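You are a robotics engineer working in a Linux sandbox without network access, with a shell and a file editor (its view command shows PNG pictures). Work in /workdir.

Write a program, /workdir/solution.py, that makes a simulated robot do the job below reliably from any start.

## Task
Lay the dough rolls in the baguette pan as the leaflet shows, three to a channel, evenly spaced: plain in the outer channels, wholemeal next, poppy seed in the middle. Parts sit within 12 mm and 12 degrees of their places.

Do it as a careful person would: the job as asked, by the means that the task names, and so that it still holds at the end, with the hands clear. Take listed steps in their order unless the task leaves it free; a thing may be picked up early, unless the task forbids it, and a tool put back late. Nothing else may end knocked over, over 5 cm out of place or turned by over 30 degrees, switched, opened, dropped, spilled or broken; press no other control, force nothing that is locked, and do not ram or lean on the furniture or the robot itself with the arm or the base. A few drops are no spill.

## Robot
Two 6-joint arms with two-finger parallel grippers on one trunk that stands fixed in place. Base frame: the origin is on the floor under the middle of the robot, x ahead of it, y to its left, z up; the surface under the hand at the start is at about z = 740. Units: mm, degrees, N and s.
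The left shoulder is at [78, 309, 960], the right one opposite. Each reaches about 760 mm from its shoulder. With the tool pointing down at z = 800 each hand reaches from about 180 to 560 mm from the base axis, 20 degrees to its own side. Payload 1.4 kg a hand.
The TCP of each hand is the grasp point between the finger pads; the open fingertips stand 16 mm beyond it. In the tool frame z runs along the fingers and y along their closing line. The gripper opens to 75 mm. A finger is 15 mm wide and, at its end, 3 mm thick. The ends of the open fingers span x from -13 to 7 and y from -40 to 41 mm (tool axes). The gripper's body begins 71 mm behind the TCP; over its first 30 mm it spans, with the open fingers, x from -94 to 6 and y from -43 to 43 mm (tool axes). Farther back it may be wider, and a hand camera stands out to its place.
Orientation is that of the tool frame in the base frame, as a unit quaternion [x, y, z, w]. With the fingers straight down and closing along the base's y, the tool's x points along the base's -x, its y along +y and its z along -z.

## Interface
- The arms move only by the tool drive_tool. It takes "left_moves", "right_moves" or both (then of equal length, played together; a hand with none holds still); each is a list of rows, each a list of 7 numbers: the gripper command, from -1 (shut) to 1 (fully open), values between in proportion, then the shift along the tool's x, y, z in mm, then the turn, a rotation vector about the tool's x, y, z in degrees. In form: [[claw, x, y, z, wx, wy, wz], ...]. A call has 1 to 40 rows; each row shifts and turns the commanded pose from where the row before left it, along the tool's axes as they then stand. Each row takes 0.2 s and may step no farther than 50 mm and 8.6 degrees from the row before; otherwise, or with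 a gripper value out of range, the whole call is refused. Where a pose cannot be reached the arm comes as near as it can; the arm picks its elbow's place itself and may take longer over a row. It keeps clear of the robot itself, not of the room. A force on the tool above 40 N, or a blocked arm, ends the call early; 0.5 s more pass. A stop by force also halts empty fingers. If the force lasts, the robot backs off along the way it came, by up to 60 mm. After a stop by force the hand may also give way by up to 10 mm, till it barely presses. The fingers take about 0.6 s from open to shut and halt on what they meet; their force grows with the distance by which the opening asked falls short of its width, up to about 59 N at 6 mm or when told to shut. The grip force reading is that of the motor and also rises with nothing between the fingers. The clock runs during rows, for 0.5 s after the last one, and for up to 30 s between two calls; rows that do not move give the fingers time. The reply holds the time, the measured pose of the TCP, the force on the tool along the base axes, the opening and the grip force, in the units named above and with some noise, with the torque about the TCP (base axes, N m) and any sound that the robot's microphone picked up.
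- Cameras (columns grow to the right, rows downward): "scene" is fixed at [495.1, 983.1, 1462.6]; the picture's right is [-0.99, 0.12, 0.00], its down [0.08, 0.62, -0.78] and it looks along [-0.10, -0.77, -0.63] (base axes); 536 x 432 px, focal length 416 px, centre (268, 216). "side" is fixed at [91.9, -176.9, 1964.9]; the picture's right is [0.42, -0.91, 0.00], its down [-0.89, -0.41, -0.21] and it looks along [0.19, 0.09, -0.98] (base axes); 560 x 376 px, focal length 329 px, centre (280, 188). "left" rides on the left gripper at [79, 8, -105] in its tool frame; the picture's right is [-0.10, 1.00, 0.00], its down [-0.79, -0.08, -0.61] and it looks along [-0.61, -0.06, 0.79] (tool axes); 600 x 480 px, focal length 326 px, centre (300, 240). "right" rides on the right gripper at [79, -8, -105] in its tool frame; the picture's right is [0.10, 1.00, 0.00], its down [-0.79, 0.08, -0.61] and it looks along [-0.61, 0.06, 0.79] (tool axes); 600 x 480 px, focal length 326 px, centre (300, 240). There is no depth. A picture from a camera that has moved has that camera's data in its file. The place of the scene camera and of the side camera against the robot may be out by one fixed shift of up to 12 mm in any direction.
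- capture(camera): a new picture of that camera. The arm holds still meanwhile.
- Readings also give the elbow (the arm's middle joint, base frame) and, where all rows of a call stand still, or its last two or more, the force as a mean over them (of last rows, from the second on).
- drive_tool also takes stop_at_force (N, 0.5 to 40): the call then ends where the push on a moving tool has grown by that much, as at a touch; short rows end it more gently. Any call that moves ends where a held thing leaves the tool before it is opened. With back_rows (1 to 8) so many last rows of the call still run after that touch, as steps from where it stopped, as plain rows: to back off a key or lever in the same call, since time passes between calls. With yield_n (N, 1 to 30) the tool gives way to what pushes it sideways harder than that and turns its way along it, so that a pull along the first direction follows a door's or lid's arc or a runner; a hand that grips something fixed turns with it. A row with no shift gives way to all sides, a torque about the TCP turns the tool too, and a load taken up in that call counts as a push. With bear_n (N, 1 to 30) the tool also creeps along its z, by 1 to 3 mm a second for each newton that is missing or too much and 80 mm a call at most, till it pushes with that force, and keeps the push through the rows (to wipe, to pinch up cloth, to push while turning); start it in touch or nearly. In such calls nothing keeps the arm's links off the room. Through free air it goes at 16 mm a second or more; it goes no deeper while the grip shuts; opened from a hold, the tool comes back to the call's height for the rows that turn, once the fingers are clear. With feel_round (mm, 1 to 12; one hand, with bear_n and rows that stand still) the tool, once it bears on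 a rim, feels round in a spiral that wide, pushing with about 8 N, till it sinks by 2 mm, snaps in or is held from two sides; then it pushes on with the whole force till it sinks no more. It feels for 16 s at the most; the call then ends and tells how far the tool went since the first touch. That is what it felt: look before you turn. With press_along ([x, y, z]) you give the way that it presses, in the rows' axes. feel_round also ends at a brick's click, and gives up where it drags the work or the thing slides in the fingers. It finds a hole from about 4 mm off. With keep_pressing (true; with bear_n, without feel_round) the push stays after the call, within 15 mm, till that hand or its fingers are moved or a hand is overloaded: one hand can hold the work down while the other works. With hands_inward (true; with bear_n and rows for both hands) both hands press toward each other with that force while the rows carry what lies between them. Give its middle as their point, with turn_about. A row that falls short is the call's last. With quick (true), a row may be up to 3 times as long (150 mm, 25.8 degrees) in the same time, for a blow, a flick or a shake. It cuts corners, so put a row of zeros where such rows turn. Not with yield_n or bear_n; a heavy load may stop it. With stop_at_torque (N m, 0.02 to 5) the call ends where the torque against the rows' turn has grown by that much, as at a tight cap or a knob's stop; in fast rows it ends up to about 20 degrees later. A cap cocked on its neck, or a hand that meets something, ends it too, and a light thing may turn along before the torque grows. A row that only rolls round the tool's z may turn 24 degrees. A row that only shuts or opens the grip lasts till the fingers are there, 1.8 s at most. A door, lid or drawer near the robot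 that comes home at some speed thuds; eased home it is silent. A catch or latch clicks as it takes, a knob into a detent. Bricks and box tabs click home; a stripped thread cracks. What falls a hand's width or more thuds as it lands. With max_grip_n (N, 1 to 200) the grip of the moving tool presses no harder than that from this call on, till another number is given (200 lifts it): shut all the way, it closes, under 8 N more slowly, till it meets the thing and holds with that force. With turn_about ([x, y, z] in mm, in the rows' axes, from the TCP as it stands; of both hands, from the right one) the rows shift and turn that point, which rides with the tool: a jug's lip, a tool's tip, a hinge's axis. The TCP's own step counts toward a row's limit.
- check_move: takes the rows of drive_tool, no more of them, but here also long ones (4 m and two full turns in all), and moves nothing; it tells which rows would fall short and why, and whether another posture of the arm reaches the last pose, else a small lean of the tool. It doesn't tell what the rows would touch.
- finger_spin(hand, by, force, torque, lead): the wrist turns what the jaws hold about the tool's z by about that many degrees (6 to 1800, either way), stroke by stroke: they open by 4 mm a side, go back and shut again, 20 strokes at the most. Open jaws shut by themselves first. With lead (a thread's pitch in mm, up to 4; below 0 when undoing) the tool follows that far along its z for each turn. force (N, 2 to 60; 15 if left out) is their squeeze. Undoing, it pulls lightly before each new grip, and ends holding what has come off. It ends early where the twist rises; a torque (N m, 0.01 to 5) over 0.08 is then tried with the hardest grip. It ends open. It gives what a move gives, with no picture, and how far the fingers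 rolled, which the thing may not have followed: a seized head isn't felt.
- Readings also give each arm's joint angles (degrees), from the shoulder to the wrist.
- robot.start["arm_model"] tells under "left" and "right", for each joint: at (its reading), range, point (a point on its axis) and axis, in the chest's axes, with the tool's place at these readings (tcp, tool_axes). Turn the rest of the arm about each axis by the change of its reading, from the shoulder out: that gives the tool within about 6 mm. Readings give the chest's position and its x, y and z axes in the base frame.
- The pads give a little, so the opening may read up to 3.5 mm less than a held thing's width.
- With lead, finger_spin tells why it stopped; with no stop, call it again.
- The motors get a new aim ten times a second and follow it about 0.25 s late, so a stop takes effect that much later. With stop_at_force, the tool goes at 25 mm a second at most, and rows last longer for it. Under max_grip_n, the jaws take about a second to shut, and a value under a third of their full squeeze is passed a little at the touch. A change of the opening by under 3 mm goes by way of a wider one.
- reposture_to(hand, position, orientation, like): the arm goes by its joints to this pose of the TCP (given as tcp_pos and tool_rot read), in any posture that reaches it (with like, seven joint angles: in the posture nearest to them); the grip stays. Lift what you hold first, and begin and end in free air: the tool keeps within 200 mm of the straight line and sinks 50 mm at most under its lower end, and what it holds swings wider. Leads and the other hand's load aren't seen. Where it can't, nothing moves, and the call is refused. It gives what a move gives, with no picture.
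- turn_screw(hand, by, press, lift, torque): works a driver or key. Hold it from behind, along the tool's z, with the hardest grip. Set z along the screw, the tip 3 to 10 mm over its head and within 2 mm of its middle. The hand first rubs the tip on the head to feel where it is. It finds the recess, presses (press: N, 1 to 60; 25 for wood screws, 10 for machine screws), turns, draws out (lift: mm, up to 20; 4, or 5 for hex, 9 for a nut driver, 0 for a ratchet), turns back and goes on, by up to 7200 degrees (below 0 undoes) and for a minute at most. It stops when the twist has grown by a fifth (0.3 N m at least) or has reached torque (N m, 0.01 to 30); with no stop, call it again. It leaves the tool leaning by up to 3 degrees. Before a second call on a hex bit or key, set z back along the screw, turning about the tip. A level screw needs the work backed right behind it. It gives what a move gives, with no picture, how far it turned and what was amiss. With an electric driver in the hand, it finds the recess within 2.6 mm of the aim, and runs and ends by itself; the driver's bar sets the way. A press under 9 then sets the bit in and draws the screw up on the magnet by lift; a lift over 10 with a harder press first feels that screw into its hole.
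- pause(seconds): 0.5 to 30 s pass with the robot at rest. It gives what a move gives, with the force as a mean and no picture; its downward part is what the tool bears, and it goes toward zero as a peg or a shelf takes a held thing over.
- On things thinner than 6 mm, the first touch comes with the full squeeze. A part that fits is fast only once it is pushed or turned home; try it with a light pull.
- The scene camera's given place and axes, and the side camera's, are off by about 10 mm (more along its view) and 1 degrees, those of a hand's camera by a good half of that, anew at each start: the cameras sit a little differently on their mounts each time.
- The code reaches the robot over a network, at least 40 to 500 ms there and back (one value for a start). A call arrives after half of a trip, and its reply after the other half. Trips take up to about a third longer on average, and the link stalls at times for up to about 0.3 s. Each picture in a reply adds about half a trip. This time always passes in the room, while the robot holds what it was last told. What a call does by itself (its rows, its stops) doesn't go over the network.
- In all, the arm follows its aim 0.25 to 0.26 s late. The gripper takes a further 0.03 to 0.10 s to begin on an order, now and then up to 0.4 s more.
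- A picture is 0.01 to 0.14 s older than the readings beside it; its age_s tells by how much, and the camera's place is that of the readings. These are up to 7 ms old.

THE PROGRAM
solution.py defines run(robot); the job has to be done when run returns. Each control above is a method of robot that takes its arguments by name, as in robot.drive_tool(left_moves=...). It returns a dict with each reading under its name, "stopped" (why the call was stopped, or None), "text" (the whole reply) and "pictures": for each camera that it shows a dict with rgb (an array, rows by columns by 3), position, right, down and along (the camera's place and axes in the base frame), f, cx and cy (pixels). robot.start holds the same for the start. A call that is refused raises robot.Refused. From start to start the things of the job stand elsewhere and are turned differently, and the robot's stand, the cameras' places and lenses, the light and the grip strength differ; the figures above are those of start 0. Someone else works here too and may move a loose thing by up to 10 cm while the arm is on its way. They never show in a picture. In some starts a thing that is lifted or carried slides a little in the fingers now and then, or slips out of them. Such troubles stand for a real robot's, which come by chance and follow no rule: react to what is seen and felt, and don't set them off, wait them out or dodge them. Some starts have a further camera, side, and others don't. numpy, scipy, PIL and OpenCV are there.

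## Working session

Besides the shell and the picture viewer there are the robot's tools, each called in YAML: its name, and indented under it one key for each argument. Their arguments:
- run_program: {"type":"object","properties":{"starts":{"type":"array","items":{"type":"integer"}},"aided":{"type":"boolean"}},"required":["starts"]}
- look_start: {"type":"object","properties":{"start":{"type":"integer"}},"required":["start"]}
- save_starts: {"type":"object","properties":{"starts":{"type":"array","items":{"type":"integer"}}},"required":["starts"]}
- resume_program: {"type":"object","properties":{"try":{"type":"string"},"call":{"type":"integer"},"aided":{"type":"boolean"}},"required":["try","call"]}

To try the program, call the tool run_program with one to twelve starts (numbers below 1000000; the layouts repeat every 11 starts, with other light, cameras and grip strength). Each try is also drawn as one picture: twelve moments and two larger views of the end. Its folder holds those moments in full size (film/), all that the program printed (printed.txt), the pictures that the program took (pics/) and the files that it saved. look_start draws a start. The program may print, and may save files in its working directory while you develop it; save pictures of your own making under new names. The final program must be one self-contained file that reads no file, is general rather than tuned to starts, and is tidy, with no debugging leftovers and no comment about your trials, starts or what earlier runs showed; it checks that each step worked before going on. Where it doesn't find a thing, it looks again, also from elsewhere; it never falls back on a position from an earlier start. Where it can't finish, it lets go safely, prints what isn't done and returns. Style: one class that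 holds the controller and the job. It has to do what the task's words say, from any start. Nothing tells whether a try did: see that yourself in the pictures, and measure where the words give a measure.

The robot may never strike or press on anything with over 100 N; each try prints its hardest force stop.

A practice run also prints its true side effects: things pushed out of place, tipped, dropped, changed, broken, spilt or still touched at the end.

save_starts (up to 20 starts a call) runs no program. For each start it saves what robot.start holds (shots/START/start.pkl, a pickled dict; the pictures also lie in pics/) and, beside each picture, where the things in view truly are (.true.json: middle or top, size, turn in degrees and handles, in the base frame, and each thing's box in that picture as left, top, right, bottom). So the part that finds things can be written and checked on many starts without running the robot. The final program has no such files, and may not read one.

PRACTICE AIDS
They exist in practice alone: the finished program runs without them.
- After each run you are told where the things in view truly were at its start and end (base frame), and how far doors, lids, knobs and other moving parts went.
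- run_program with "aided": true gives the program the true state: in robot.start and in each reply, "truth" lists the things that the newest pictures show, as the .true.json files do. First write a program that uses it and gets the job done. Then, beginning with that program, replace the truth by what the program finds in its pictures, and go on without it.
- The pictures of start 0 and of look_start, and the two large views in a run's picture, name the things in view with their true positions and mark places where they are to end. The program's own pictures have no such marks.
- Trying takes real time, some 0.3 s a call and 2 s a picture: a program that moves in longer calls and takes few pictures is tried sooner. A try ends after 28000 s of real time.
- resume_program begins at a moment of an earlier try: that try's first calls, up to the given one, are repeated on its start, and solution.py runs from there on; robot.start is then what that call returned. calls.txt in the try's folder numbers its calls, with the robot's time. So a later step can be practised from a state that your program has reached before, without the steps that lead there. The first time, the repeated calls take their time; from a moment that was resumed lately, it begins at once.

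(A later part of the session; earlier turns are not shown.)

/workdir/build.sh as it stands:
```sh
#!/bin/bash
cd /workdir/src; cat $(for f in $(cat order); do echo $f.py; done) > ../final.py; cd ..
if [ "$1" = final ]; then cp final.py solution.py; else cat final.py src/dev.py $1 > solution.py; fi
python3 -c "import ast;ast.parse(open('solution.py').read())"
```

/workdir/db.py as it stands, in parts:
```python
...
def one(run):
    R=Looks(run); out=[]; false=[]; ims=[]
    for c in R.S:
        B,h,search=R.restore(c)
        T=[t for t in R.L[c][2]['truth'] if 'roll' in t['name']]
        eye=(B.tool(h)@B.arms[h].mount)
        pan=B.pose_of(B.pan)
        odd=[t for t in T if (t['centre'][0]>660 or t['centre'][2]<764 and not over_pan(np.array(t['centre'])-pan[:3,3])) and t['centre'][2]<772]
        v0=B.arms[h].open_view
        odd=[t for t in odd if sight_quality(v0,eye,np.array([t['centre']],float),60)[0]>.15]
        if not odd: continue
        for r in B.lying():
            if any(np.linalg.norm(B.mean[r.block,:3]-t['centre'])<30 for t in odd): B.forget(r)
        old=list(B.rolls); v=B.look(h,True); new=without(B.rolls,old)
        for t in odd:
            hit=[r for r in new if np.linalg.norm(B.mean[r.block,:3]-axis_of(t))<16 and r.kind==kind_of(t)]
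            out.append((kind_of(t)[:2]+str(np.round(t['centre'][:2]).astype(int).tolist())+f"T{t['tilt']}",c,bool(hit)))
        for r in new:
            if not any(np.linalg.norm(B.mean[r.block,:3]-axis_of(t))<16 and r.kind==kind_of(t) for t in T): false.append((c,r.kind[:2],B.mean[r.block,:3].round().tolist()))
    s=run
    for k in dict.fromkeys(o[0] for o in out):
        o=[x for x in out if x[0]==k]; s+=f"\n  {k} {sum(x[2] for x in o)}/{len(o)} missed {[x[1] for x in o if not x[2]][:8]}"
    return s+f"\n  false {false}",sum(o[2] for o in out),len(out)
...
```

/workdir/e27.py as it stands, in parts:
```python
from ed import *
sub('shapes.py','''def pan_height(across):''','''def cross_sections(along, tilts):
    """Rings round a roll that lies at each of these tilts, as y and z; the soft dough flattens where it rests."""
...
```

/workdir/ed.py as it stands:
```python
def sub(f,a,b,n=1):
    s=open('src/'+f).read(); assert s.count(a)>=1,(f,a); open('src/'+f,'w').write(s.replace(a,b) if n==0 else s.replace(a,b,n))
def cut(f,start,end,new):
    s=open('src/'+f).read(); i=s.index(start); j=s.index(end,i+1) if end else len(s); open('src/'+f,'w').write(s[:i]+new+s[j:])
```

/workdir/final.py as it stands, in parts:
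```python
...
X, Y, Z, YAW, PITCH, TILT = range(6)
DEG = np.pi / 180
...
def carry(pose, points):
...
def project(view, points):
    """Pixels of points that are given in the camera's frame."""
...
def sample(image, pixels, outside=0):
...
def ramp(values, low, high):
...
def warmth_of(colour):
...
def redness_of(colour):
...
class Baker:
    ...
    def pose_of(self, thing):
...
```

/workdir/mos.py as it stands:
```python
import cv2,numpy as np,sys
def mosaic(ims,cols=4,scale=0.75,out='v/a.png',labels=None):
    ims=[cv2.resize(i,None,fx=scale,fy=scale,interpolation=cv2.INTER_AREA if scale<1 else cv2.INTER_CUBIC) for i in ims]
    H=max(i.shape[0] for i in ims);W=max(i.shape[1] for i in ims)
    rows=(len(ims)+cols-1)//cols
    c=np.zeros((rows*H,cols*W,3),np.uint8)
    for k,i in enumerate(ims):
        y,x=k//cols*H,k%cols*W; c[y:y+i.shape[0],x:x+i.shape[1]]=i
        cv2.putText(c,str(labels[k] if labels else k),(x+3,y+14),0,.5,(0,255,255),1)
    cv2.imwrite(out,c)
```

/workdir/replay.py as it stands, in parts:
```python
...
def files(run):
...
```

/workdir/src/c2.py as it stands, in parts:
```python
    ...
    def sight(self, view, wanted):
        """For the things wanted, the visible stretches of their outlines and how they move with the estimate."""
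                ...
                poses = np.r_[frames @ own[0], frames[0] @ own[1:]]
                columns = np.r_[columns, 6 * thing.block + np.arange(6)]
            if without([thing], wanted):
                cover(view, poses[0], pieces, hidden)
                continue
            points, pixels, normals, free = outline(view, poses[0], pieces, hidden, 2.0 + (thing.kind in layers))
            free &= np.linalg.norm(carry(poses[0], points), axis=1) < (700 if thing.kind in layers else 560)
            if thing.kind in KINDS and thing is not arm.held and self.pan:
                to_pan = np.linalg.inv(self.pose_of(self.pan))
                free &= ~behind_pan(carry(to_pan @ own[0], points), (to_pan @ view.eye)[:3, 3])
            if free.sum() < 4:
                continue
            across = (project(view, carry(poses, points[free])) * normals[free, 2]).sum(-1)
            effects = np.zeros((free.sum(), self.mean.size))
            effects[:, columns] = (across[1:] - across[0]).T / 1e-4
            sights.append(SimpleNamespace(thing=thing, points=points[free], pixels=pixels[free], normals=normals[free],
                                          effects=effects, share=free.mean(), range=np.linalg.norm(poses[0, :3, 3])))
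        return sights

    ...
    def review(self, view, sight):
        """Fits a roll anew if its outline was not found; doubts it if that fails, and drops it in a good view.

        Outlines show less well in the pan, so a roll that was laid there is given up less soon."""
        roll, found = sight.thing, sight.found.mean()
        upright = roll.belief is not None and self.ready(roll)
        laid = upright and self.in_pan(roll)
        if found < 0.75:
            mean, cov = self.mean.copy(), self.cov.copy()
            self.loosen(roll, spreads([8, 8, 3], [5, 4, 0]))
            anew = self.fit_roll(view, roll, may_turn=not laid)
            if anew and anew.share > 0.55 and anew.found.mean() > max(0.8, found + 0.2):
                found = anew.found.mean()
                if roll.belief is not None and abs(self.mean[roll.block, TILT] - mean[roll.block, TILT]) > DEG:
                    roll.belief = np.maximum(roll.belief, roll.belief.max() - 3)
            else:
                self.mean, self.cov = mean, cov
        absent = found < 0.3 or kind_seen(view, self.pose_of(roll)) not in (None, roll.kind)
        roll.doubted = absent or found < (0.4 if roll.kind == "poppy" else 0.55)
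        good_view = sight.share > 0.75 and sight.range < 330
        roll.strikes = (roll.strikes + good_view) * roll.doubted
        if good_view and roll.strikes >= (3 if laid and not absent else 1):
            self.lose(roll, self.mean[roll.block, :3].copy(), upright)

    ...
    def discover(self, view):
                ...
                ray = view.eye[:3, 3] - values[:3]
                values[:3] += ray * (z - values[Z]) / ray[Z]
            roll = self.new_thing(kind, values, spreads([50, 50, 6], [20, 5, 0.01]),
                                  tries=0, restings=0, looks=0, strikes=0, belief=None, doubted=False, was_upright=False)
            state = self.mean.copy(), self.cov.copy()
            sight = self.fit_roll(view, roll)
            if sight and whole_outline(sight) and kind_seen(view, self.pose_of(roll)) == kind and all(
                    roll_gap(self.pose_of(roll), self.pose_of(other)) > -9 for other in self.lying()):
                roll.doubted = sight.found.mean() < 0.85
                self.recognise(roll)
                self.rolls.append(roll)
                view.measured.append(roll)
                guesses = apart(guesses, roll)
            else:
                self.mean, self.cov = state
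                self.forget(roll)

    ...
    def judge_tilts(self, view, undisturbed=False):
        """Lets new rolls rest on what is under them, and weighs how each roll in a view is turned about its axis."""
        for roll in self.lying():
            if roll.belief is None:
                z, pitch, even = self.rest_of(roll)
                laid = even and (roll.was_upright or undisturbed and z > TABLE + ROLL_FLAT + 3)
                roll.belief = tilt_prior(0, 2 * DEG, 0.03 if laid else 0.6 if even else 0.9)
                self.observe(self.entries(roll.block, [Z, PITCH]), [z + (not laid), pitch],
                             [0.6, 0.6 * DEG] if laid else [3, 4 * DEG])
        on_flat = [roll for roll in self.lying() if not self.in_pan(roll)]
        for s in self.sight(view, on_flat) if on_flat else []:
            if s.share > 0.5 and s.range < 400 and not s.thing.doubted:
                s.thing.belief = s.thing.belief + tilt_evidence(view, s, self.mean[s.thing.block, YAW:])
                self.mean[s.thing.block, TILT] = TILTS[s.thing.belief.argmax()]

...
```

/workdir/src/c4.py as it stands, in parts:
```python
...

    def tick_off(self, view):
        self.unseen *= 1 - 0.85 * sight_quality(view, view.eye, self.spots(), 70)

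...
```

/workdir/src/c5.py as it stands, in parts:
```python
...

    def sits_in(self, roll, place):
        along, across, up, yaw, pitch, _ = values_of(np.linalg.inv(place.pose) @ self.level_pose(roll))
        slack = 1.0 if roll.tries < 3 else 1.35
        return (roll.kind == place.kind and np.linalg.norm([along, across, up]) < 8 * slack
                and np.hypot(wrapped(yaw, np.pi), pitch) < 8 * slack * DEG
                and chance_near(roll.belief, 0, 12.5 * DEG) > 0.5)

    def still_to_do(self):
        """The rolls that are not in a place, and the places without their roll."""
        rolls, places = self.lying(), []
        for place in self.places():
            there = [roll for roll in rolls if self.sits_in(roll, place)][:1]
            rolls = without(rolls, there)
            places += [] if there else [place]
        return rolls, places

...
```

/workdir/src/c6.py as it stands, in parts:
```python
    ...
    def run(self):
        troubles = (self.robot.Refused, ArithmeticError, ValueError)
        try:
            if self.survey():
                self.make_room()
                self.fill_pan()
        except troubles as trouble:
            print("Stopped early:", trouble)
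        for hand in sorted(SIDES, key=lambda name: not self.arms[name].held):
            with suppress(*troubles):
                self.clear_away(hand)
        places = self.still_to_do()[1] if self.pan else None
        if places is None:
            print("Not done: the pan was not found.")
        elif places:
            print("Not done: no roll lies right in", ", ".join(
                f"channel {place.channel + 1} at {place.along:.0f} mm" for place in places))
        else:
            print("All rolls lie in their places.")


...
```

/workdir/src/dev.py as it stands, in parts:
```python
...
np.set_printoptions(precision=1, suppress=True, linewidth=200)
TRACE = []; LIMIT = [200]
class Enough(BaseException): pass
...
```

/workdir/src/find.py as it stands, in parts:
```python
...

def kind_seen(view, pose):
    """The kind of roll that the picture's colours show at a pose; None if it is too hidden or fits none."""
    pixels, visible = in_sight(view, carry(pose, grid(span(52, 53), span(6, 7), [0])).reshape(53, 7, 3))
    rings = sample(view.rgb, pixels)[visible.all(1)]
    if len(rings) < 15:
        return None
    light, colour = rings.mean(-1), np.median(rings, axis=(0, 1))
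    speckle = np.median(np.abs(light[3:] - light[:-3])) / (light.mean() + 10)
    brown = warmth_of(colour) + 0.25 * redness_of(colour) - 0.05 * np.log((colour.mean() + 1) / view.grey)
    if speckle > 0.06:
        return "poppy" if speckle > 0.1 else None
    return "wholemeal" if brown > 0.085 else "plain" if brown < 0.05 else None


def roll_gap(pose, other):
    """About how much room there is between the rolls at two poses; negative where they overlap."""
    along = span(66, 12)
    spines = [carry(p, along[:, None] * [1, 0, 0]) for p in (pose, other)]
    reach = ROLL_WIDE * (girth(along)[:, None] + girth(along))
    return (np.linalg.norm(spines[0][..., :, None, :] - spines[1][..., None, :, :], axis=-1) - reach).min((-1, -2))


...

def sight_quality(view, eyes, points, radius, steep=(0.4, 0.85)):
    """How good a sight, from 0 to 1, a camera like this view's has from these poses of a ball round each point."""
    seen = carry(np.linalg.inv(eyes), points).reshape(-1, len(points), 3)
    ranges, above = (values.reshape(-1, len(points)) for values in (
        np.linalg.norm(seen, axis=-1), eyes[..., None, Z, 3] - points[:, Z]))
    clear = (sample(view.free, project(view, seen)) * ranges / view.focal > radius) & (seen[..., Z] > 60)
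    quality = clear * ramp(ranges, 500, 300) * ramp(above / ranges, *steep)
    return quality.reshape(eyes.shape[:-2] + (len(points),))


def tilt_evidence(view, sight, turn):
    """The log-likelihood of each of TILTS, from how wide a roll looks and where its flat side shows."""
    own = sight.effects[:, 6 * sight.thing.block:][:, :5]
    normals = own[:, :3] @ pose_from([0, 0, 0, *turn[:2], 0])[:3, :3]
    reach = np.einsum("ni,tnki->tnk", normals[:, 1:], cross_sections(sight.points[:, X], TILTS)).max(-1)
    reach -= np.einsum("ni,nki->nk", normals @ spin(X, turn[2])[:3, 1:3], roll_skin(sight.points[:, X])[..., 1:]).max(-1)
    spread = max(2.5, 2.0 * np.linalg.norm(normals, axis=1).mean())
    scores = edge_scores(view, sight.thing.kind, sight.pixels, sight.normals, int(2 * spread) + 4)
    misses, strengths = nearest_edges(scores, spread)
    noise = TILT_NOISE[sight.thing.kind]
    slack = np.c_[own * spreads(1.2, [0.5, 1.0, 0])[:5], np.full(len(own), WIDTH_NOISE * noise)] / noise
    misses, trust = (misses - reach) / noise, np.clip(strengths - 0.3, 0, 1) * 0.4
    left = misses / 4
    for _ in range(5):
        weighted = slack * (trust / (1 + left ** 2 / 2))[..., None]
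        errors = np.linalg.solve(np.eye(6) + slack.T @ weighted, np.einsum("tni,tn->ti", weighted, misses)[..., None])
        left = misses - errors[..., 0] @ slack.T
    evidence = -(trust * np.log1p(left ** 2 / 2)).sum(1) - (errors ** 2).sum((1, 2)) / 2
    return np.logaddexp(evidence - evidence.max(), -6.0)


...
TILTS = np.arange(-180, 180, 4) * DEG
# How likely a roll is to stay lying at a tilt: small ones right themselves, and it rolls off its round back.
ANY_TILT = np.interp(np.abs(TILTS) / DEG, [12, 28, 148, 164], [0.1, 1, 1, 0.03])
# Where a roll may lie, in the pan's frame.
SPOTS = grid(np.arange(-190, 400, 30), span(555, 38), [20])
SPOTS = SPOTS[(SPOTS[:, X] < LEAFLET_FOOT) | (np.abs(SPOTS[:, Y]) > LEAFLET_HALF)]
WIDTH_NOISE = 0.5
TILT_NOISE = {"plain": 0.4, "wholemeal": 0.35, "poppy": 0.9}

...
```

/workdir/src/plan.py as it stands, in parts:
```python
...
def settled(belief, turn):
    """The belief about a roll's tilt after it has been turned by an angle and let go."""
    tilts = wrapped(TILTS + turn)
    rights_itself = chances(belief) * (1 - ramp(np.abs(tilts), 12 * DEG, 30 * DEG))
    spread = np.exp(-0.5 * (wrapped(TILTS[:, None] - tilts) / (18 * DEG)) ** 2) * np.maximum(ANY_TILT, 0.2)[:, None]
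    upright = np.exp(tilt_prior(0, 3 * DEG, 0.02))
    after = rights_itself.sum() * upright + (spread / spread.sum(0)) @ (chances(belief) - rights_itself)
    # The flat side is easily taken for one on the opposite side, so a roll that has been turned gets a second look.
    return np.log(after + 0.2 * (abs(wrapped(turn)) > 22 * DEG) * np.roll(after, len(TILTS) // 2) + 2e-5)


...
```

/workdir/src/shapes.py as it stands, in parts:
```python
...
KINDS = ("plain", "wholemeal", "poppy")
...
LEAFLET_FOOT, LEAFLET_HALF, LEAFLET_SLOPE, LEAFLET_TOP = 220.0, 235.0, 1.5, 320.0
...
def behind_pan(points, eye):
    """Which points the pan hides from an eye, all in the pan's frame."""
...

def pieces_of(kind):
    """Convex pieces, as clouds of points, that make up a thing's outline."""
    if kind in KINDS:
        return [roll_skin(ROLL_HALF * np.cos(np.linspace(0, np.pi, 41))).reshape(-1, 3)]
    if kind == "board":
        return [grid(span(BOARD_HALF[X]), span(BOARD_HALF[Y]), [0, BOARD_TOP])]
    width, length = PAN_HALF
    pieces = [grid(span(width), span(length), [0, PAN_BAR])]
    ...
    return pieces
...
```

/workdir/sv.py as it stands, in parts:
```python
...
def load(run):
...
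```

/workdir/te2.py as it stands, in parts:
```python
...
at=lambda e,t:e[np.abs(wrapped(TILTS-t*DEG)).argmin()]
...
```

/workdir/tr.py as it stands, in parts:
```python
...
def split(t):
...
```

```bash
cd /workdir && cat > te4.py <<'EOF'
import pickle,glob,numpy as np,cv2,sys
from replay import files
out=[]
for run in sorted(glob.glob('runs/02[0-8]*')+glob.glob('runs/01[5-9]*')):
    try: L=pickle.load(open(run+'/log.pkl','rb')); F=files(run)
    except Exception: continue
    for c,(n,k,r) in enumerate(L):
        if n!='capture' or c not in F: continue
        p=r['pictures'][k['camera']]
        for t in r.get('truth',[]):
            if 'roll' in t['name'] and t['tilt']>55 and 'poppy' not in t['name']:
                d=np.array(t['centre'])-p['position']; R=np.linalg.norm(d)
                q=np.array([p['right'],p['down'],p['along']])@d; px=q[:2]/q[2]*p['f']+[p['cx'],p['cy']]
                if R<270 and 70<px[0]<530 and 70<px[1]<400: out.append((run[5:],c,t['name'][:2],t['tilt'],t['centre'],round(R),px,F[c]))
import collections
print(collections.Counter((o[0],o[2],round(o[3]/5)*5) for o in out))
pickle.dump(out,open('v/tilted.pkl','wb'))
EOF
python3 te4.py
```

```text
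Counter({('025_start17', 'wh', 145): 11, ('018_start5', 'wh', 65): 7, ('019_start6', 'wh', 145): 5, ('025_start17', 'wh', 155): 3, ('019_start6', 'wh', 140): 2, ('021_start1', 'pl', 55): 2, ('017_start0', 'pl', 70): 1, ('017_start0', 'pl', 60): 1, ('018_start5', 'wh', 55): 1, ('019_start6', 'wh', 135): 1, ('019_start6', 'wh', 70): 1, ('021_start1', 'pl', 60): 1, ('025_start17', 'wh', 135): 1})
```

```bash
cd /workdir && cat > te5.py <<'EOF'
import pickle,numpy as np,cv2
from mos import mosaic
out=[o for o in pickle.load(open('v/tilted.pkl','rb')) if not(o[0]=='025_start17' and o[4][0]>650)]
ims=[];lab=[]
for o in out[:20]:
    im=cv2.imread(o[7]); h=int(100*326/o[5]); x,y=o[6].astype(int); im=np.pad(im,((h,h),(h,h),(0,0)))[y:y+2*h,x:x+2*h]
    ims.append(cv2.resize(np.clip((im/255)**.75*270,0,255).astype(np.uint8),(300,300),interpolation=cv2.INTER_CUBIC)); lab.append(f"{o[0][:3]} {o[1]} T{o[3]} z{o[4][2]:.0f}")
mosaic(ims,5,1,labels=lab)
EOF
python3 te5.py
```

```text
(no output)
```

View /workdir/v/a.png

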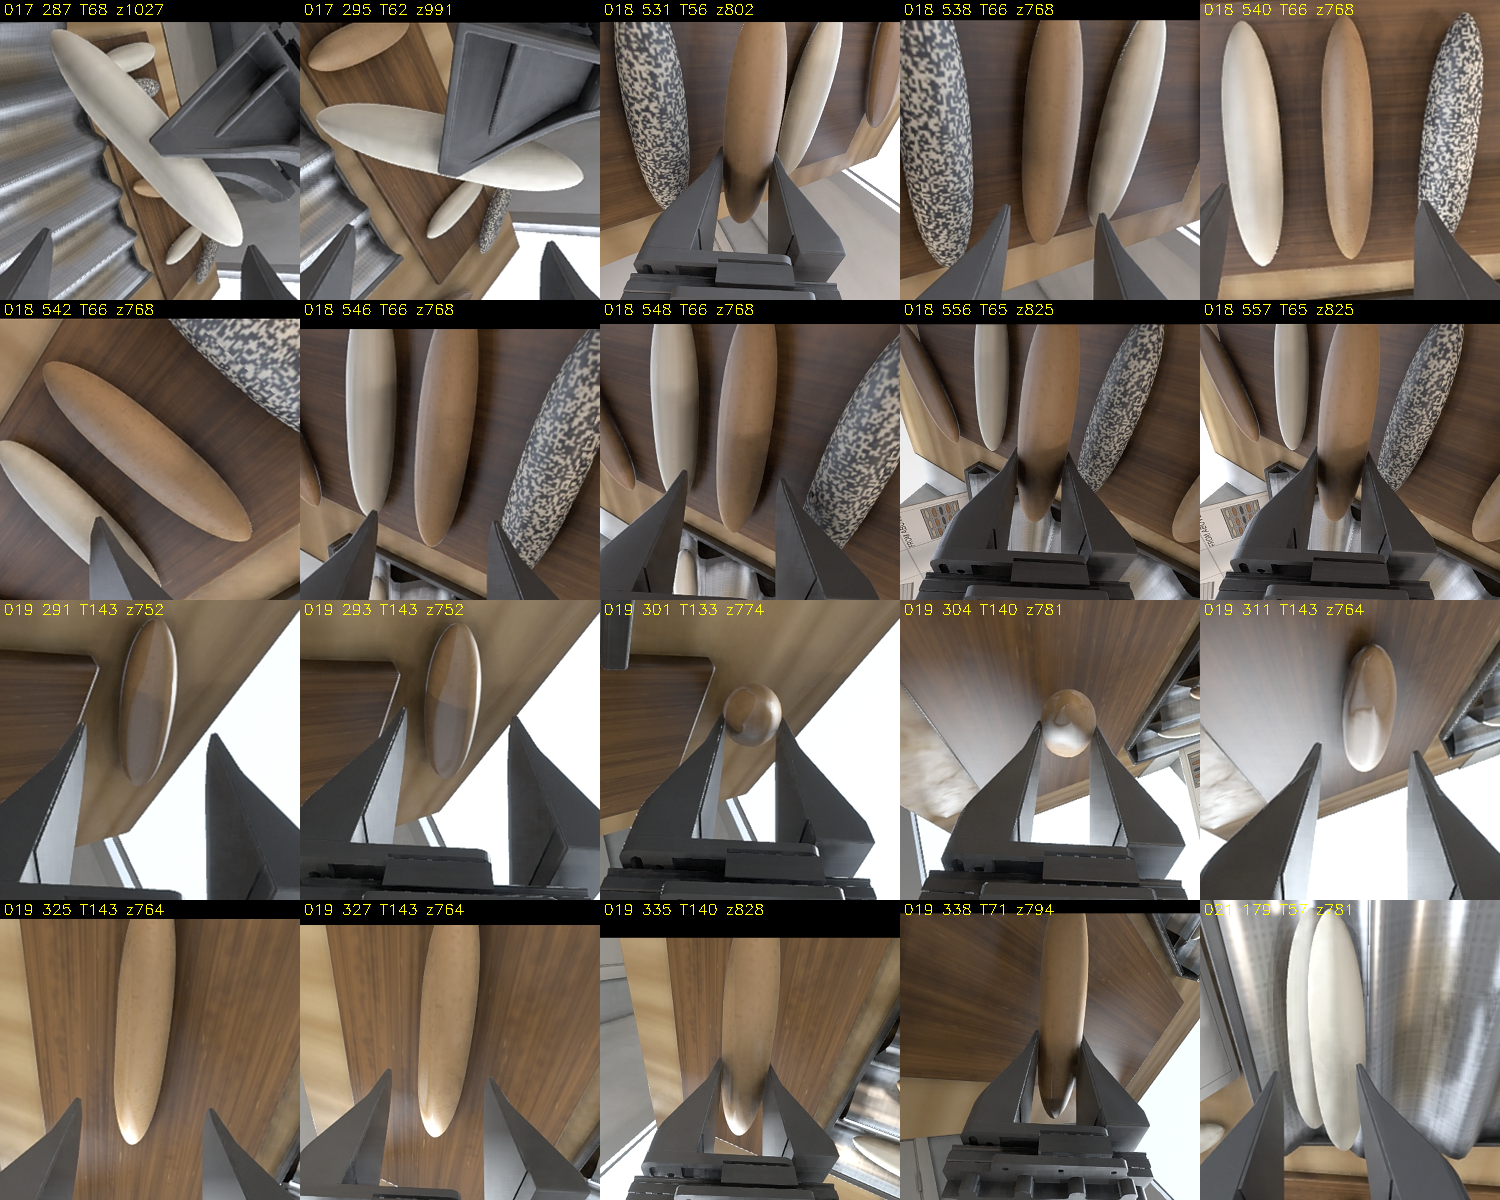

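```bash
cd /workdir && python3 - <<'EOF'
from ed import *
sub('find.py','np.full(len(own), WIDTH_NOISE * noise)] / noise','np.hypot(0.5 * noise, WIDTH_NOISE * np.linalg.norm(normals, axis=1))] / noise')
EOF
cat > te6.py <<'EOF'
exec(open('te2.py').read().split("if __name__")[0])
for WIDTH_NOISE in (0.0,0.25,0.4,0.6):
    print('=====',WIDTH_NOISE)
    for o in O: o['ev']=tilt_evidence(o['view'],o['sight'],o['mean'][YAW:])
    print('143: e143-e0',np.array([at(o['ev'],143)-at(o['ev'],0) for o in O if o['T']>120]))
    for kind in KINDS:
        s=kind[:2]
        for a,b in ((0,10),(10,25),(25,35),(35,45),(45,62)):
            U=[o for o in O if o['T']<4 and o['sight'].thing.kind==kind and a<=abs(o['side'])<b and o['sight'].range<280]
            if U: s+=f" | {a}({len(U)}) "+' '.join(f"{np.median([at(o['ev'],0)-at(o['ev'],t*np.sign(o['side'])) for o in U]):.1f}" for t in (143,-143,-31,-70))
        print(s)
    for o in O:
        if 20<o['T']<70 and o['sight'].range<250 and WIDTH_NOISE in (0,.4): e=o['ev']; print('  ',o['run'][-2:],o['c'],o['sight'].thing.kind[:2],o['T'],f"side {o['side']:.0f} best {TILTS[e.argmax()]/DEG:.0f} e0 {at(e,0):.1f} e+ {at(e,o['T']):.1f} e- {at(e,-o['T']):.1f}")
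EOF
python3 te6.py
```

```text
===== 0.0
143: e143-e0 [ 1.1 -2.9 -0.3 -2.5 -1.8 -0.1  0.5 -2.  -0.9 -1.  -0.3 -2.3  0.5  0.8  0.1  0.3 -2.1 -1.2 -1.8 -0.5  0.4  0.4]
pl | 0(66) 4.7 2.2 3.5 5.9 | 10(77) 5.7 0.2 5.3 5.9 | 25(52) 5.9 2.0 5.8 5.9 | 35(21) 5.8 5.4 5.8 5.8 | 45(6) 5.4 5.4 5.4 2.8
wh | 0(70) 4.8 2.6 3.6 5.9 | 10(71) 5.8 0.2 5.6 5.8 | 25(58) 5.7 2.8 5.7 5.7 | 35(28) 5.7 5.3 5.7 5.7 | 45(7) 5.6 5.6 5.6 3.7
po | 0(40) 1.7 0.9 1.2 5.9 | 10(33) 3.0 0.1 2.3 5.9 | 25(21) 5.8 0.4 2.5 5.9 | 35(20) 5.9 1.3 3.1 5.7 | 45(3) 5.7 2.2 3.6 1.6
   t1 311 wh 25 side -10 best -28 e0 -0.4 e+ -2.1 e- -0.3
   t1 417 wh 50 side -19 best 56 e0 -4.1 e+ -0.2 e- -4.5
   t1 433 wh 43 side -10 best 32 e0 -1.1 e+ -0.2 e- -1.8
   t1 486 pl 31 side -21 best -20 e0 -0.8 e+ -5.4 e- -0.2
   t1 488 pl 31 side -22 best -24 e0 -1.4 e+ -6.0 e- -0.3
   t3 361 wh 31 side -14 best 28 e0 -4.0 e+ -0.2 e- -4.1
   t3 363 wh 31 side -18 best 28 e0 -3.7 e+ -0.0 e- -4.8
   12 372 pl 31 side -15 best -180 e0 0.0 e+ -2.8 e- -0.5
   12 374 pl 31 side -17 best -4 e0 -0.0 e+ -3.4 e- -0.9
   19 167 wh 31 side -34 best 32 e0 -5.8 e+ 0.0 e- -6.0
   19 254 wh 31 side -49 best 32 e0 -6.0 e+ 0.0 e- -6.0
   19 256 wh 31 side -45 best 32 e0 -6.0 e+ 0.0 e- -6.0
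   21 104 wh 31 side -38 best 68 e0 -6.0 e+ -5.9 e- -6.0
   21 112 wh 31 side -36 best 76 e0 -6.0 e+ -0.7 e- -6.0
   21 235 po 26 side 14 best -28 e0 -1.1 e+ -2.3 e- 0.0
   21 244 po 41 side 15 best -56 e0 -2.9 e+ -3.2 e- -0.5
   21 246 po 41 side 24 best -48 e0 -6.0 e+ -6.0 e- -1.3
   21 248 po 41 side -11 best 128 e0 -1.9 e+ -1.8 e- -0.4
   21 250 po 41 side -7 best -56 e0 -2.9 e+ -2.4 e- -0.5
   21 295 wh 31 side -61 best 36 e0 -3.0 e+ -0.2 e- -5.9
   21 297 wh 31 side -59 best 52 e0 -5.7 e+ -2.4 e- -6.0
===== 0.25
143: e143-e0 [ 0.5  0.  -0.4 -0.9 -1.6 -0.1  0.2 -1.1 -0.2 -0.6 -0.3 -0.9  0.5  0.8  0.   0.4 -1.7 -1.2 -1.5 -0.4  0.2  0.3]
pl | 0(66) 2.0 0.9 1.4 5.9 | 10(77) 3.5 0.1 2.1 5.9 | 25(52) 5.9 0.9 3.2 5.9 | 35(21) 5.9 2.4 5.0 5.9 | 45(6) 5.4 3.4 5.4 3.1
wh | 0(70) 1.8 1.0 1.3 5.9 | 10(71) 4.1 0.1 2.5 5.9 | 25(58) 5.8 1.0 3.2 5.8 | 35(28) 5.8 2.1 5.6 5.8 | 45(7) 5.6 4.6 5.4 2.9
po | 0(40) 1.2 0.6 0.8 5.6 | 10(33) 1.9 0.1 1.3 5.9 | 25(21) 5.2 0.3 1.7 5.9 | 35(20) 5.9 0.8 2.4 5.4 | 45(3) 5.5 1.6 3.0 1.3
===== 0.4
143: e143-e0 [ 0.2  0.8 -0.5 -0.4 -1.2 -0.1  0.1 -0.9 -0.1 -0.6 -0.3 -0.6  0.4  0.7  0.   0.4 -1.3 -1.2 -1.2 -0.4  0.   0.2]
pl | 0(66) 1.3 0.6 0.9 5.9 | 10(77) 2.0 0.0 1.2 5.9 | 25(52) 5.8 0.7 1.9 5.9 | 35(21) 5.9 1.5 3.8 5.9 | 45(6) 5.4 2.4 5.2 3.4
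wh | 0(70) 1.0 0.6 0.8 5.8 | 10(71) 2.7 0.1 1.5 5.9 | 25(58) 5.7 0.6 1.9 5.8 | 35(28) 5.8 0.9 5.2 5.8 | 45(7) 5.5 3.1 5.3 2.9
po | 0(40) 0.9 0.5 0.6 4.7 | 10(33) 1.3 0.1 0.9 5.9 | 25(21) 4.2 0.2 1.2 5.9 | 35(20) 5.7 0.6 1.9 5.2 | 45(3) 5.2 1.2 2.4 1.0
   t1 311 wh 25 side -10 best -28 e0 -0.4 e+ -0.7 e- -0.3
   t1 417 wh 50 side -19 best 40 e0 -2.0 e+ -0.0 e- -3.5
   t1 433 wh 43 side -10 best 32 e0 -1.0 e+ -0.1 e- -1.8
   t1 486 pl 31 side -21 best 156 e0 -0.2 e+ -2.0 e- -0.0
   t1 488 pl 31 side -22 best -20 e0 -0.4 e+ -2.8 e- -0.1
   t3 361 wh 31 side -14 best 28 e0 -0.9 e+ -0.1 e- -1.5
   t3 363 wh 31 side -18 best -156 e0 -0.8 e+ -0.1 e- -1.6
   12 372 pl 31 side -15 best -180 e0 0.0 e+ -1.3 e- -0.5
   12 374 pl 31 side -17 best -160 e0 -0.1 e+ -1.5 e- -1.0
   19 167 wh 31 side -34 best -104 e0 -3.1 e+ -0.3 e- -5.4
   19 254 wh 31 side -49 best 32 e0 -6.0 e+ 0.0 e- -6.0
   19 256 wh 31 side -45 best 32 e0 -6.0 e+ 0.0 e- -6.0
   21 104 wh 31 side -38 best 68 e0 -6.0 e+ -4.9 e- -6.0
   21 112 wh 31 side -36 best 76 e0 -3.6 e+ -0.6 e- -5.6
   21 235 po 26 side 14 best -28 e0 -0.8 e+ -2.0 e- 0.0
   21 244 po 41 side 15 best -52 e0 -2.3 e+ -2.8 e- -0.3
   21 246 po 41 side 24 best -48 e0 -4.9 e+ -5.7 e- -0.8
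   21 248 po 41 side -11 best 128 e0 -1.1 e+ -1.8 e- -0.1
   21 250 po 41 side -7 best -48 e0 -1.5 e+ -2.4 e- -0.1
   21 295 wh 31 side -61 best 36 e0 -2.6 e+ -0.2 e- -4.7
   21 297 wh 31 side -59 best 52 e0 -5.7 e+ -1.8 e- -6.0
===== 0.6
143: e143-e0 [ 0.1  1.2 -0.5 -0.2 -0.9 -0.1  0.  -0.7 -0.  -0.5 -0.3 -0.4  0.4  0.7 -0.   0.5 -1.  -1.2 -1.  -0.3 -0.1  0.2]
pl | 0(66) 0.9 0.4 0.6 5.8 | 10(77) 1.4 0.0 0.7 5.9 | 25(52) 5.7 0.5 1.2 5.9 | 35(21) 5.9 1.1 3.5 5.9 | 45(6) 5.4 2.1 5.0 3.6
wh | 0(70) 0.7 0.4 0.6 5.7 | 10(71) 2.1 0.1 1.0 5.9 | 25(58) 5.6 0.5 1.3 5.8 | 35(28) 5.7 0.4 4.9 5.8 | 45(7) 5.4 2.6 5.2 2.9
po | 0(40) 0.7 0.4 0.5 3.8 | 10(33) 0.9 0.0 0.6 5.9 | 25(21) 3.6 0.2 0.8 5.9 | 35(20) 5.3 0.5 1.6 4.8 | 45(3) 5.0 0.9 1.8 0.8
```

```bash
cd /workdir && cat > e28.py <<'EOF'
from ed import *
sub('find.py','np.hypot(0.5 * noise, WIDTH_NOISE * np.linalg.norm(normals, axis=1))] / noise','np.hypot(0.5 * noise, 0.35 * scales)] / noise')
sub('find.py','WIDTH_NOISE = 0.5\n','')
sub('find.py','''    spread = max(2.5, 2.0 * np.linalg.norm(normals, axis=1).mean())
''','''    scales = np.linalg.norm(normals, axis=1)
    spread = max(2.5, 2.0 * scales.mean())
''')
sub('find.py','''    return np.logaddexp(evidence - evidence.max(), -6.0)
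''','''    evidence = np.logaddexp(evidence - evidence.max(), -7.0)
    # Slight differences may come from the light, and would add up over many views from the same side.
    return evidence - 1.3 * np.tanh(evidence / 1.5)
''')
cut('find.py','# How likely a roll is to stay','# Where a roll may lie','''# How likely a roll is to stay lying at a tilt: small ones right themselves, and it rolls off its back onto a shoulder.
ANY_TILT = np.interp(np.abs(TILTS) / DEG, [12, 28, 128, 143, 158, 166], [0.1, 1, 1, 7, 1, 0.03])
''')
sub('plan.py','np.maximum(ANY_TILT, 0.2)[:, None]','ANY_TILT.clip(0.2, 2)[:, None]')
sub('c2.py','0.03 if laid else 0.6 if even else 0.9','0.03 if laid else 0.75 if even else 0.9')
EOF
python3 e28.py; cat > k3.py <<'EOF'
exec(open('off.py').read())
for f in sorted(glob.glob('k1_*.pkl')):
    O=pickle.load(open(f,'rb'))
    if 'grey' not in O[0]: continue
    for kind in KINDS[:2]:
        for pan in (0,1):
            o=[x for x in O if x['kind']==kind and x['pan']==pan]; P=lambda a:np.percentile(a,[0,2,10,50,90,98,100])
            print(f[3:-4],kind[:2],pan,len(o),'brown',P([100*(warmth_of(x['colour'])+.25*redness_of(x['colour'])-.05*np.log((x['colour'].mean()+1)/x['grey'])) for x in o]))
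    print(' speckle poppy',P([100*x['speckle'] for x in O if x['kind']=='poppy']),'others',P([100*x['speckle'] for x in O if x['kind']!='poppy']))
EOF
python3 k3.py; cat t_leaf.py | head -30; python3 - <<'EOF'
import json,glob
for f in sorted(glob.glob('/workdir/shots/*/pics/000_scene.true.json'))[:1]:
    print({t['name'] for t in (lambda d:d if isinstance(d,list) else d.get('things',d))(json.load(open(f)))})
EOF
```

```text
023_start1 pl 0 63 brown [-5.4 -5.3 -3.8 -1.   2.7  5.4  6. ]
023_start1 pl 1 33 brown [-6.6 -5.2 -4.1 -1.9  0.2  0.9  1. ]
023_start1 wh 0 93 brown [ 7.6  8.2 11.  16.2 18.5 19.3 19.6]
023_start1 wh 1 37 brown [10.7 12.  13.5 16.  17.7 19.  20.1]
 speckle poppy [ 7.5 13.1 15.2 21.9 27.4 31.  31.2] others [0.4 0.6 0.9 1.5 2.6 3.8 6.8]
023_start3 pl 0 59 brown [-5.7 -5.2 -3.  -1.2  0.5  0.8  1.1]
023_start3 pl 1 40 brown [-8.9 -8.8 -5.6 -1.5  0.5  1.   1.5]
023_start3 wh 0 90 brown [-7.3 -6.7  9.  14.7 18.8 20.9 23.5]
023_start3 wh 1 42 brown [ 6.3  8.5 12.9 16.  18.2 19.6 20.9]
 speckle poppy [ 3.6  4.2 18.7 24.3 31.5 35.3 42.3] others [0.1 0.5 0.8 1.3 2.2 3.1 4.6]
025_start12 pl 0 68 brown [-10.1  -9.3  -6.1  -0.    5.1   7.    7.2]
025_start12 pl 1 88 brown [-14.3  -9.1  -6.9   1.3   3.8   4.6   5.4]
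025_start12 wh 0 60 brown [ 7.1  8.7 12.8 17.6 21.8 22.4 22.6]
025_start12 wh 1 94 brown [ 3.2  8.2 14.5 18.4 22.5 23.1 23.7]
 speckle poppy [ 2.9  6.  11.5 17.4 25.7 27.3 27.9] others [0.1 0.2 0.5 1.2 1.8 3.1 3.7]
025_start17 pl 0 60 brown [-4.6 -4.4 -3.4  0.3  2.6  3.1  3.6]
025_start17 pl 1 55 brown [-11.2  -9.7  -4.   -0.3   1.9   3.1   3.2]
025_start17 wh 0 68 brown [ 7.   7.6  9.4 16.5 19.8 21.1 21.5]
025_start17 wh 1 67 brown [ 8.6  9.3 13.4 16.9 19.1 19.6 20. ]
 speckle poppy [10.4 11.4 15.4 23.1 30.1 32.7 33.4] others [0.2 0.5 0.8 1.5 2.5 3.7 4.7]
025_start19 pl 0 47 brown [-3.3 -3.  -2.8 -0.9  0.4  0.9  1.3]
025_start19 pl 1 32 brown [-6.1 -4.6 -2.9 -1.3  0.2  0.7  0.9]
025_start19 wh 0 64 brown [ 8.3  9.5 12.  16.1 18.5 19.5 19.7]
025_start19 wh 1 42 brown [12.9 13.5 14.6 16.2 17.3 17.6 17.7]
 speckle poppy [16.4 17.2 19.5 27.3 31.3 33.6 35.7] others [0.5 0.6 0.9 1.5 2.4 3.9 5.7]
025_start21 pl 0 59 brown [-5.5 -5.2 -4.4 -0.5  3.4  3.7  3.8]
025_start21 pl 1 35 brown [-6.4 -4.9 -3.1  0.5  2.9  3.7  4. ]
025_start21 wh 0 71 brown [10.3 11.2 13.1 18.6 22.3 23.9 24.7]
025_start21 wh 1 35 brown [14.4 14.6 16.1 19.  20.9 21.8 21.9]
 speckle poppy [ 9.2 11.1 15.7 25.7 29.9 31.7 36.2] others [0.4 0.7 0.8 1.4 2.3 3.5 3.9]
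exec(open('off.py').read())
out=[]
for a in sys.argv[1:]:
    B,V=shots(f'runs/014_start{a}'); pan=[t for t in B.robot.start['truth'] if 'pan' in t['name']][0]['centre']
    u,w=np.meshgrid(np.arange(250,-250,-.7),np.arange(400,-10,-.7)); c=1/np.hypot(1,1.9)
    P=np.stack([pan[0]+228+w*c,pan[1]+u,745+w*1.9*c],-1); best=[]
    for v in V:
        px,vis=in_sight(v,P); best.append((vis.mean(),sample(v.rgb,px)*vis[...,None]))
    best.sort(key=lambda b:-b[0]); out+=[np.clip(b[1][...,::-1]*1.3,0,255).astype(np.uint8) for b in best[:2]]
mosaic(out,2,1)
{'plain dough roll', 'poppy seed dough roll', 'wholemeal dough roll', 'five channel baguette pan'}
```

```bash
cd /workdir && cat > e29.py <<'EOF'
from ed import *
sub('find.py','''def kind_seen(view, pose):
    """The kind of roll that the picture's colours show at a pose; None if it is too hidden or fits none."""''','''def kind_seen(view, pose, margin=0.0):
    """The kind of roll that the picture's colours show at a pose; None if it is too hidden or within the margin."""''')
cut('find.py','    if speckle > 0.06:','def roll_gap','''    if speckle > 0.08 - margin:
        return "poppy" if speckle > 0.08 + margin else None
    return "wholemeal" if brown > 0.068 + margin else "plain" if brown < 0.068 - margin else None


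''')
sub('find.py','TILT_NOISE = ','KIND_MARGIN = 0.018\nTILT_NOISE = ')
sub('c2.py','kind_seen(view, self.pose_of(roll)) not in (None, roll.kind)','kind_seen(view, self.pose_of(roll), KIND_MARGIN) not in (None, roll.kind)')
sub('c2.py','roll.doubted = sight.found.mean() < 0.85\n','roll.doubted = sight.found.mean() < 0.85 or not kind_seen(view, self.pose_of(roll), KIND_MARGIN)\n')
sub('shapes.py','def pieces_of(kind):','''def behind_leaflet(leaflet, points, eyes):
    """For each eye, which points the leaning sheet of the leaflet hides from it."""
    points, eyes = carry(np.linalg.inv(leaflet), points), carry(np.linalg.inv(leaflet), eyes[..., None, :])
    behind, before = points @ [LEAFLET_SLOPE, 0, -1], eyes @ [-LEAFLET_SLOPE, 0, 1]
    share = behind / np.maximum(behind + before, 1e-6)
    y, z = (points[:, axis] + share * (eyes[..., axis] - points[:, axis]) for axis in (Y, Z))
    return (behind > 0) & (before > 0) & (np.abs(y) < LEAFLET_HALF - 12) & (z < LEAFLET_TOP)


def pieces_of(kind):''')
sub('c2.py','''                to_pan = np.linalg.inv(self.pose_of(self.pan))
                free &= ~behind_pan(carry(to_pan @ own[0], points), (to_pan @ view.eye)[:3, 3])
''','''                to_pan = np.linalg.inv(self.pose_of(self.pan))
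                free &= ~behind_pan(carry(to_pan @ own[0], points), (to_pan @ view.eye)[:3, 3])
                free &= ~behind_leaflet(self.leaflet, carry(own[0], points), view.eye[:3, 3])
''')
cut('find.py','def sight_quality','def tilt_evidence','')
sub('c4.py','    def tick_off(self, view):','''    def sight_quality(self, view, eyes, points, radius, steep=(0.4, 0.85)):
        """How good a sight, from 0 to 1, a camera like this view's has from these poses of a ball round each point."""
        seen = carry(np.linalg.inv(eyes), points)
        ranges, above = np.linalg.norm(seen, axis=-1), eyes[..., None, Z, 3] - points[:, Z]
        clear = (sample(view.free, project(view, seen)) * ranges / view.focal > radius) & (seen[..., Z] > 60)
        clear &= ~behind_leaflet(self.leaflet, points, eyes[..., :3, 3])
        return clear * ramp(ranges, 500, 300) * ramp(above / ranges, *steep)

    def tick_off(self, view):''')
for f in ('c4.py','c6.py'):
    import re
    s=open('src/'+f).read(); s=re.sub(r'(?<!def )(?<!\.)sight_quality\(','self.sight_quality(',s); open('src/'+f,'w').write(s)
EOF
python3 e29.py; sed -i 's/if sight_quality(/if B.sight_quality(/' db.py; grep -n "sight_quality" src/*.py | cut -c1-150; time python3 db.py 025_start12 025_start17 025_start19 025_start21 023_start1 023_start3
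```

```text
src/c4.py:37:    def sight_quality(self, view, eyes, points, radius, steep=(0.4, 0.85)):
src/c4.py:46:        self.unseen *= 1 - 0.85 * self.sight_quality(view, view.eye, self.spots(), 70)
src/c4.py:75:        self.look_from_best(lambda view, eyes: self.sight_quality(view, eyes, points, 70) @ weights, search=True)
src/c4.py:86:                return self.sight_quality(view, eyes, spine, 22).min(-1) * z * nearness
src/c4.py:87:            seen = self.sight_quality(view, eyes, spine, 22, steep=(0.25, 0.3)).min(-1) > 0.5
src/c6.py:199:            self.look_from_best(lambda view, eyes: self.sight_quality(view, eyes, points, 65) @ left)
src/c6.py:200:            left *= 1 - self.sight_quality(self.last_view, self.last_view.eye, points, 55)
025_start12
  po[753, 596]T12 5/6 missed [29]
  wh[726, -346]T13 1/1 missed []
  pl[758, 391]T31 3/3 missed []
  false [(41, 'wh', [670.0, 632.0, 760.0])]
025_start17
  po[756, 384]T62 2/3 missed [49]
  po[757, 385]T63 2/3 missed [56]
  wh[688, -407]T143 4/4 missed []
  false []
025_start19
  po[702, -423]T1 1/1 missed []
  po[689, 525]T1 2/2 missed []
  wh[763, 471]T31 3/3 missed []
  false []
025_start21
  wh[669, 421]T1 2/2 missed []
  wh[767, 439]T31 2/2 missed []
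  po[774, -457]T143 3/3 missed []
  po[763, 244]T26 1/1 missed []
  false []
023_start1
  pl[758, 391]T31 2/3 missed [318]
  wh[726, -346]T13 2/2 missed []
  po[753, 596]T12 2/3 missed [156]
  wh[734, -348]T13 3/3 missed []
  wh[740, -350]T12 3/3 missed []
  wh[755, -352]T10 2/2 missed []
  wh[762, -361]T50 5/5 missed []
  wh[769, -360]T43 5/5 missed []
  false []
023_start3
  wh[675, -294]T3 1/1 missed []
  wh[666, 326]T31 5/6 missed [88]
  wh[683, 465]T1 13/13 missed []
  false []
total 74 80
real	0m40.790s
user	1m14.648s
sys	0m1.310s
```

```bash
cd /workdir && cat > e30.py <<'EOF'
from ed import *
sub('c5.py','''    def sits_in(self, roll, place):
''','''    def sits_in(self, roll, place, lenient):
''')
sub('c5.py','slack = 1.0 if roll.tries < 3 else 1.35','slack = 1.4 if lenient or roll.tries >= 3 else 1.05')
sub('c5.py','def still_to_do(self):','def still_to_do(self, lenient=False):')
sub('c5.py','self.sits_in(roll, place)][:1]','self.sits_in(roll, place, lenient)][:1]')
sub('c6.py','places = self.still_to_do()[1] if self.pan else None','places = self.still_to_do(lenient=True)[1] if self.pan else None')
sub('dev.py','LIMIT = [200]','LIMIT = [260]')
EOF
python3 e30.py && ./build.sh && cat t_p.py | head -30 && time python3 t_p.py 6 2>&1 | tail -20
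```

```text
exec(open('off.py').read())
BO={0:((61,429.5,2.8),(48.6,-431,-3.9)),1:((52,457.5,-5),(48,-435,1.7)),10:((37,419,-.9),(51.5,-440.5,.8)),2:((73.6,461.5,-3.5),(33.4,-467,-2)),3:((34.5,465,.5),(67,-443,-4.9)),5:((45,443,3.4),(40,-429,-1.8)),6:((72,464,2),(53,-416,.7)),8:((54,436,-2.2),(48,-466,-3.5)),9:((39.5,442.6,.1),(49.6,-427.7,-1.7))}
def world(n):
    st=pickle.load(open(f'shots/{n}/start.pkl','rb')); B=Baker(SimpleNamespace(start=st))
    T=pickle.load(open(f'runs/014_start{n}/log.pkl','rb'))[0][2]['truth']; px,py=[t for t in T if 'pan' in t['name']][0]['centre'][:2]
    B.pan=B.new_thing("pan",[px+30*(px<350),py,740,0,0,0],np.ones(6)); B.leaflet=shift(px+220,py,740); B.boards=[B.new_thing('board',[px+b[0],py+b[1],740,b[2]*DEG,0,0],np.ones(6)) for b in BO[n]]
    for t in T:
        if 'roll' in t['name']:
            x,y,z=axis_of(t); z2,p,e=resting(B.heights(),x,y,t['yaw']*DEG); tilt=t['tilt']*DEG*(t['tilt']>20)
            B.rolls.append(B.new_thing(kind_of(t),[x,y,z if tilt else z2,t['yaw']*DEG,p,tilt],np.ones(6),tries=0,restings=0,strikes=0,looks=0,was_upright=False,doubted=False,belief=tilt_prior(tilt,2*DEG,.01)))
    return B
def told(B,p):
    T=B.level_pose(p.roll)@p.grip
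    return f"{p.roll.kind[:2]}{B.mean[p.roll.block,:2].round()}>{p.place.number if p.place else 'B'} c{p.cost:.0f} s{p.grip[0,3]:.0f} l{np.arcsin(T[2,1])/DEG:.0f} p{np.arcsin(T[2,0])/DEG:.0f} d{p.depth:.0f} g{p.gap:.0f} e{B.joints_for(p.hand,T)[2]/DEG:.0f}"
if __name__=='__main__':
  for n in map(int,sys.argv[1:]):
    B=world(n); out=[]; t0=time.time(); order=[]
    for i in range(24):
        p=B.next_step()
        if not p: break
        p.roll.tries+=1
        if p.cost>9 or not p.place: out.append(told(B,p))
        if p.place: B.mean[p.roll.block]=values_of(p.place.pose); order.append(p.place.channel)
        elif p.tow is not None: m=B.mean[p.roll.block]; m[:2]+=p.tow[:2,3]; m[2],m[4],_=B.rest_of(p.roll); out[-1]+='TOW'
        else:
            T,C=B.targets_for(p.hand,p.roll,None,p.grip[None]); B.mean[p.roll.block]=values_of(T[C[0].argmin()])*[1,1,0,1,0,0]+[0,0,765.3,0,0,0]
        p.roll.belief=tilt_prior(0,2*DEG,.01)
    r,pl=B.still_to_do(); print(n,round(time.time()-t0),''.join(map(str,order)),'; '.join(out),'LEFT',[B.mean[x.block,:2].round() for x in r],[x.number for x in pl])
6 3 000111222333444 po[756. 384.]>B c46 s42 l24 p-36 d6 g54 e42; wh[ 709. -418.]>B c59 s5 l28 p-21 d4 g54 e35 LEFT [] []
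real	0m3.284s
user	0m3.085s
sys	0m0.194s
```

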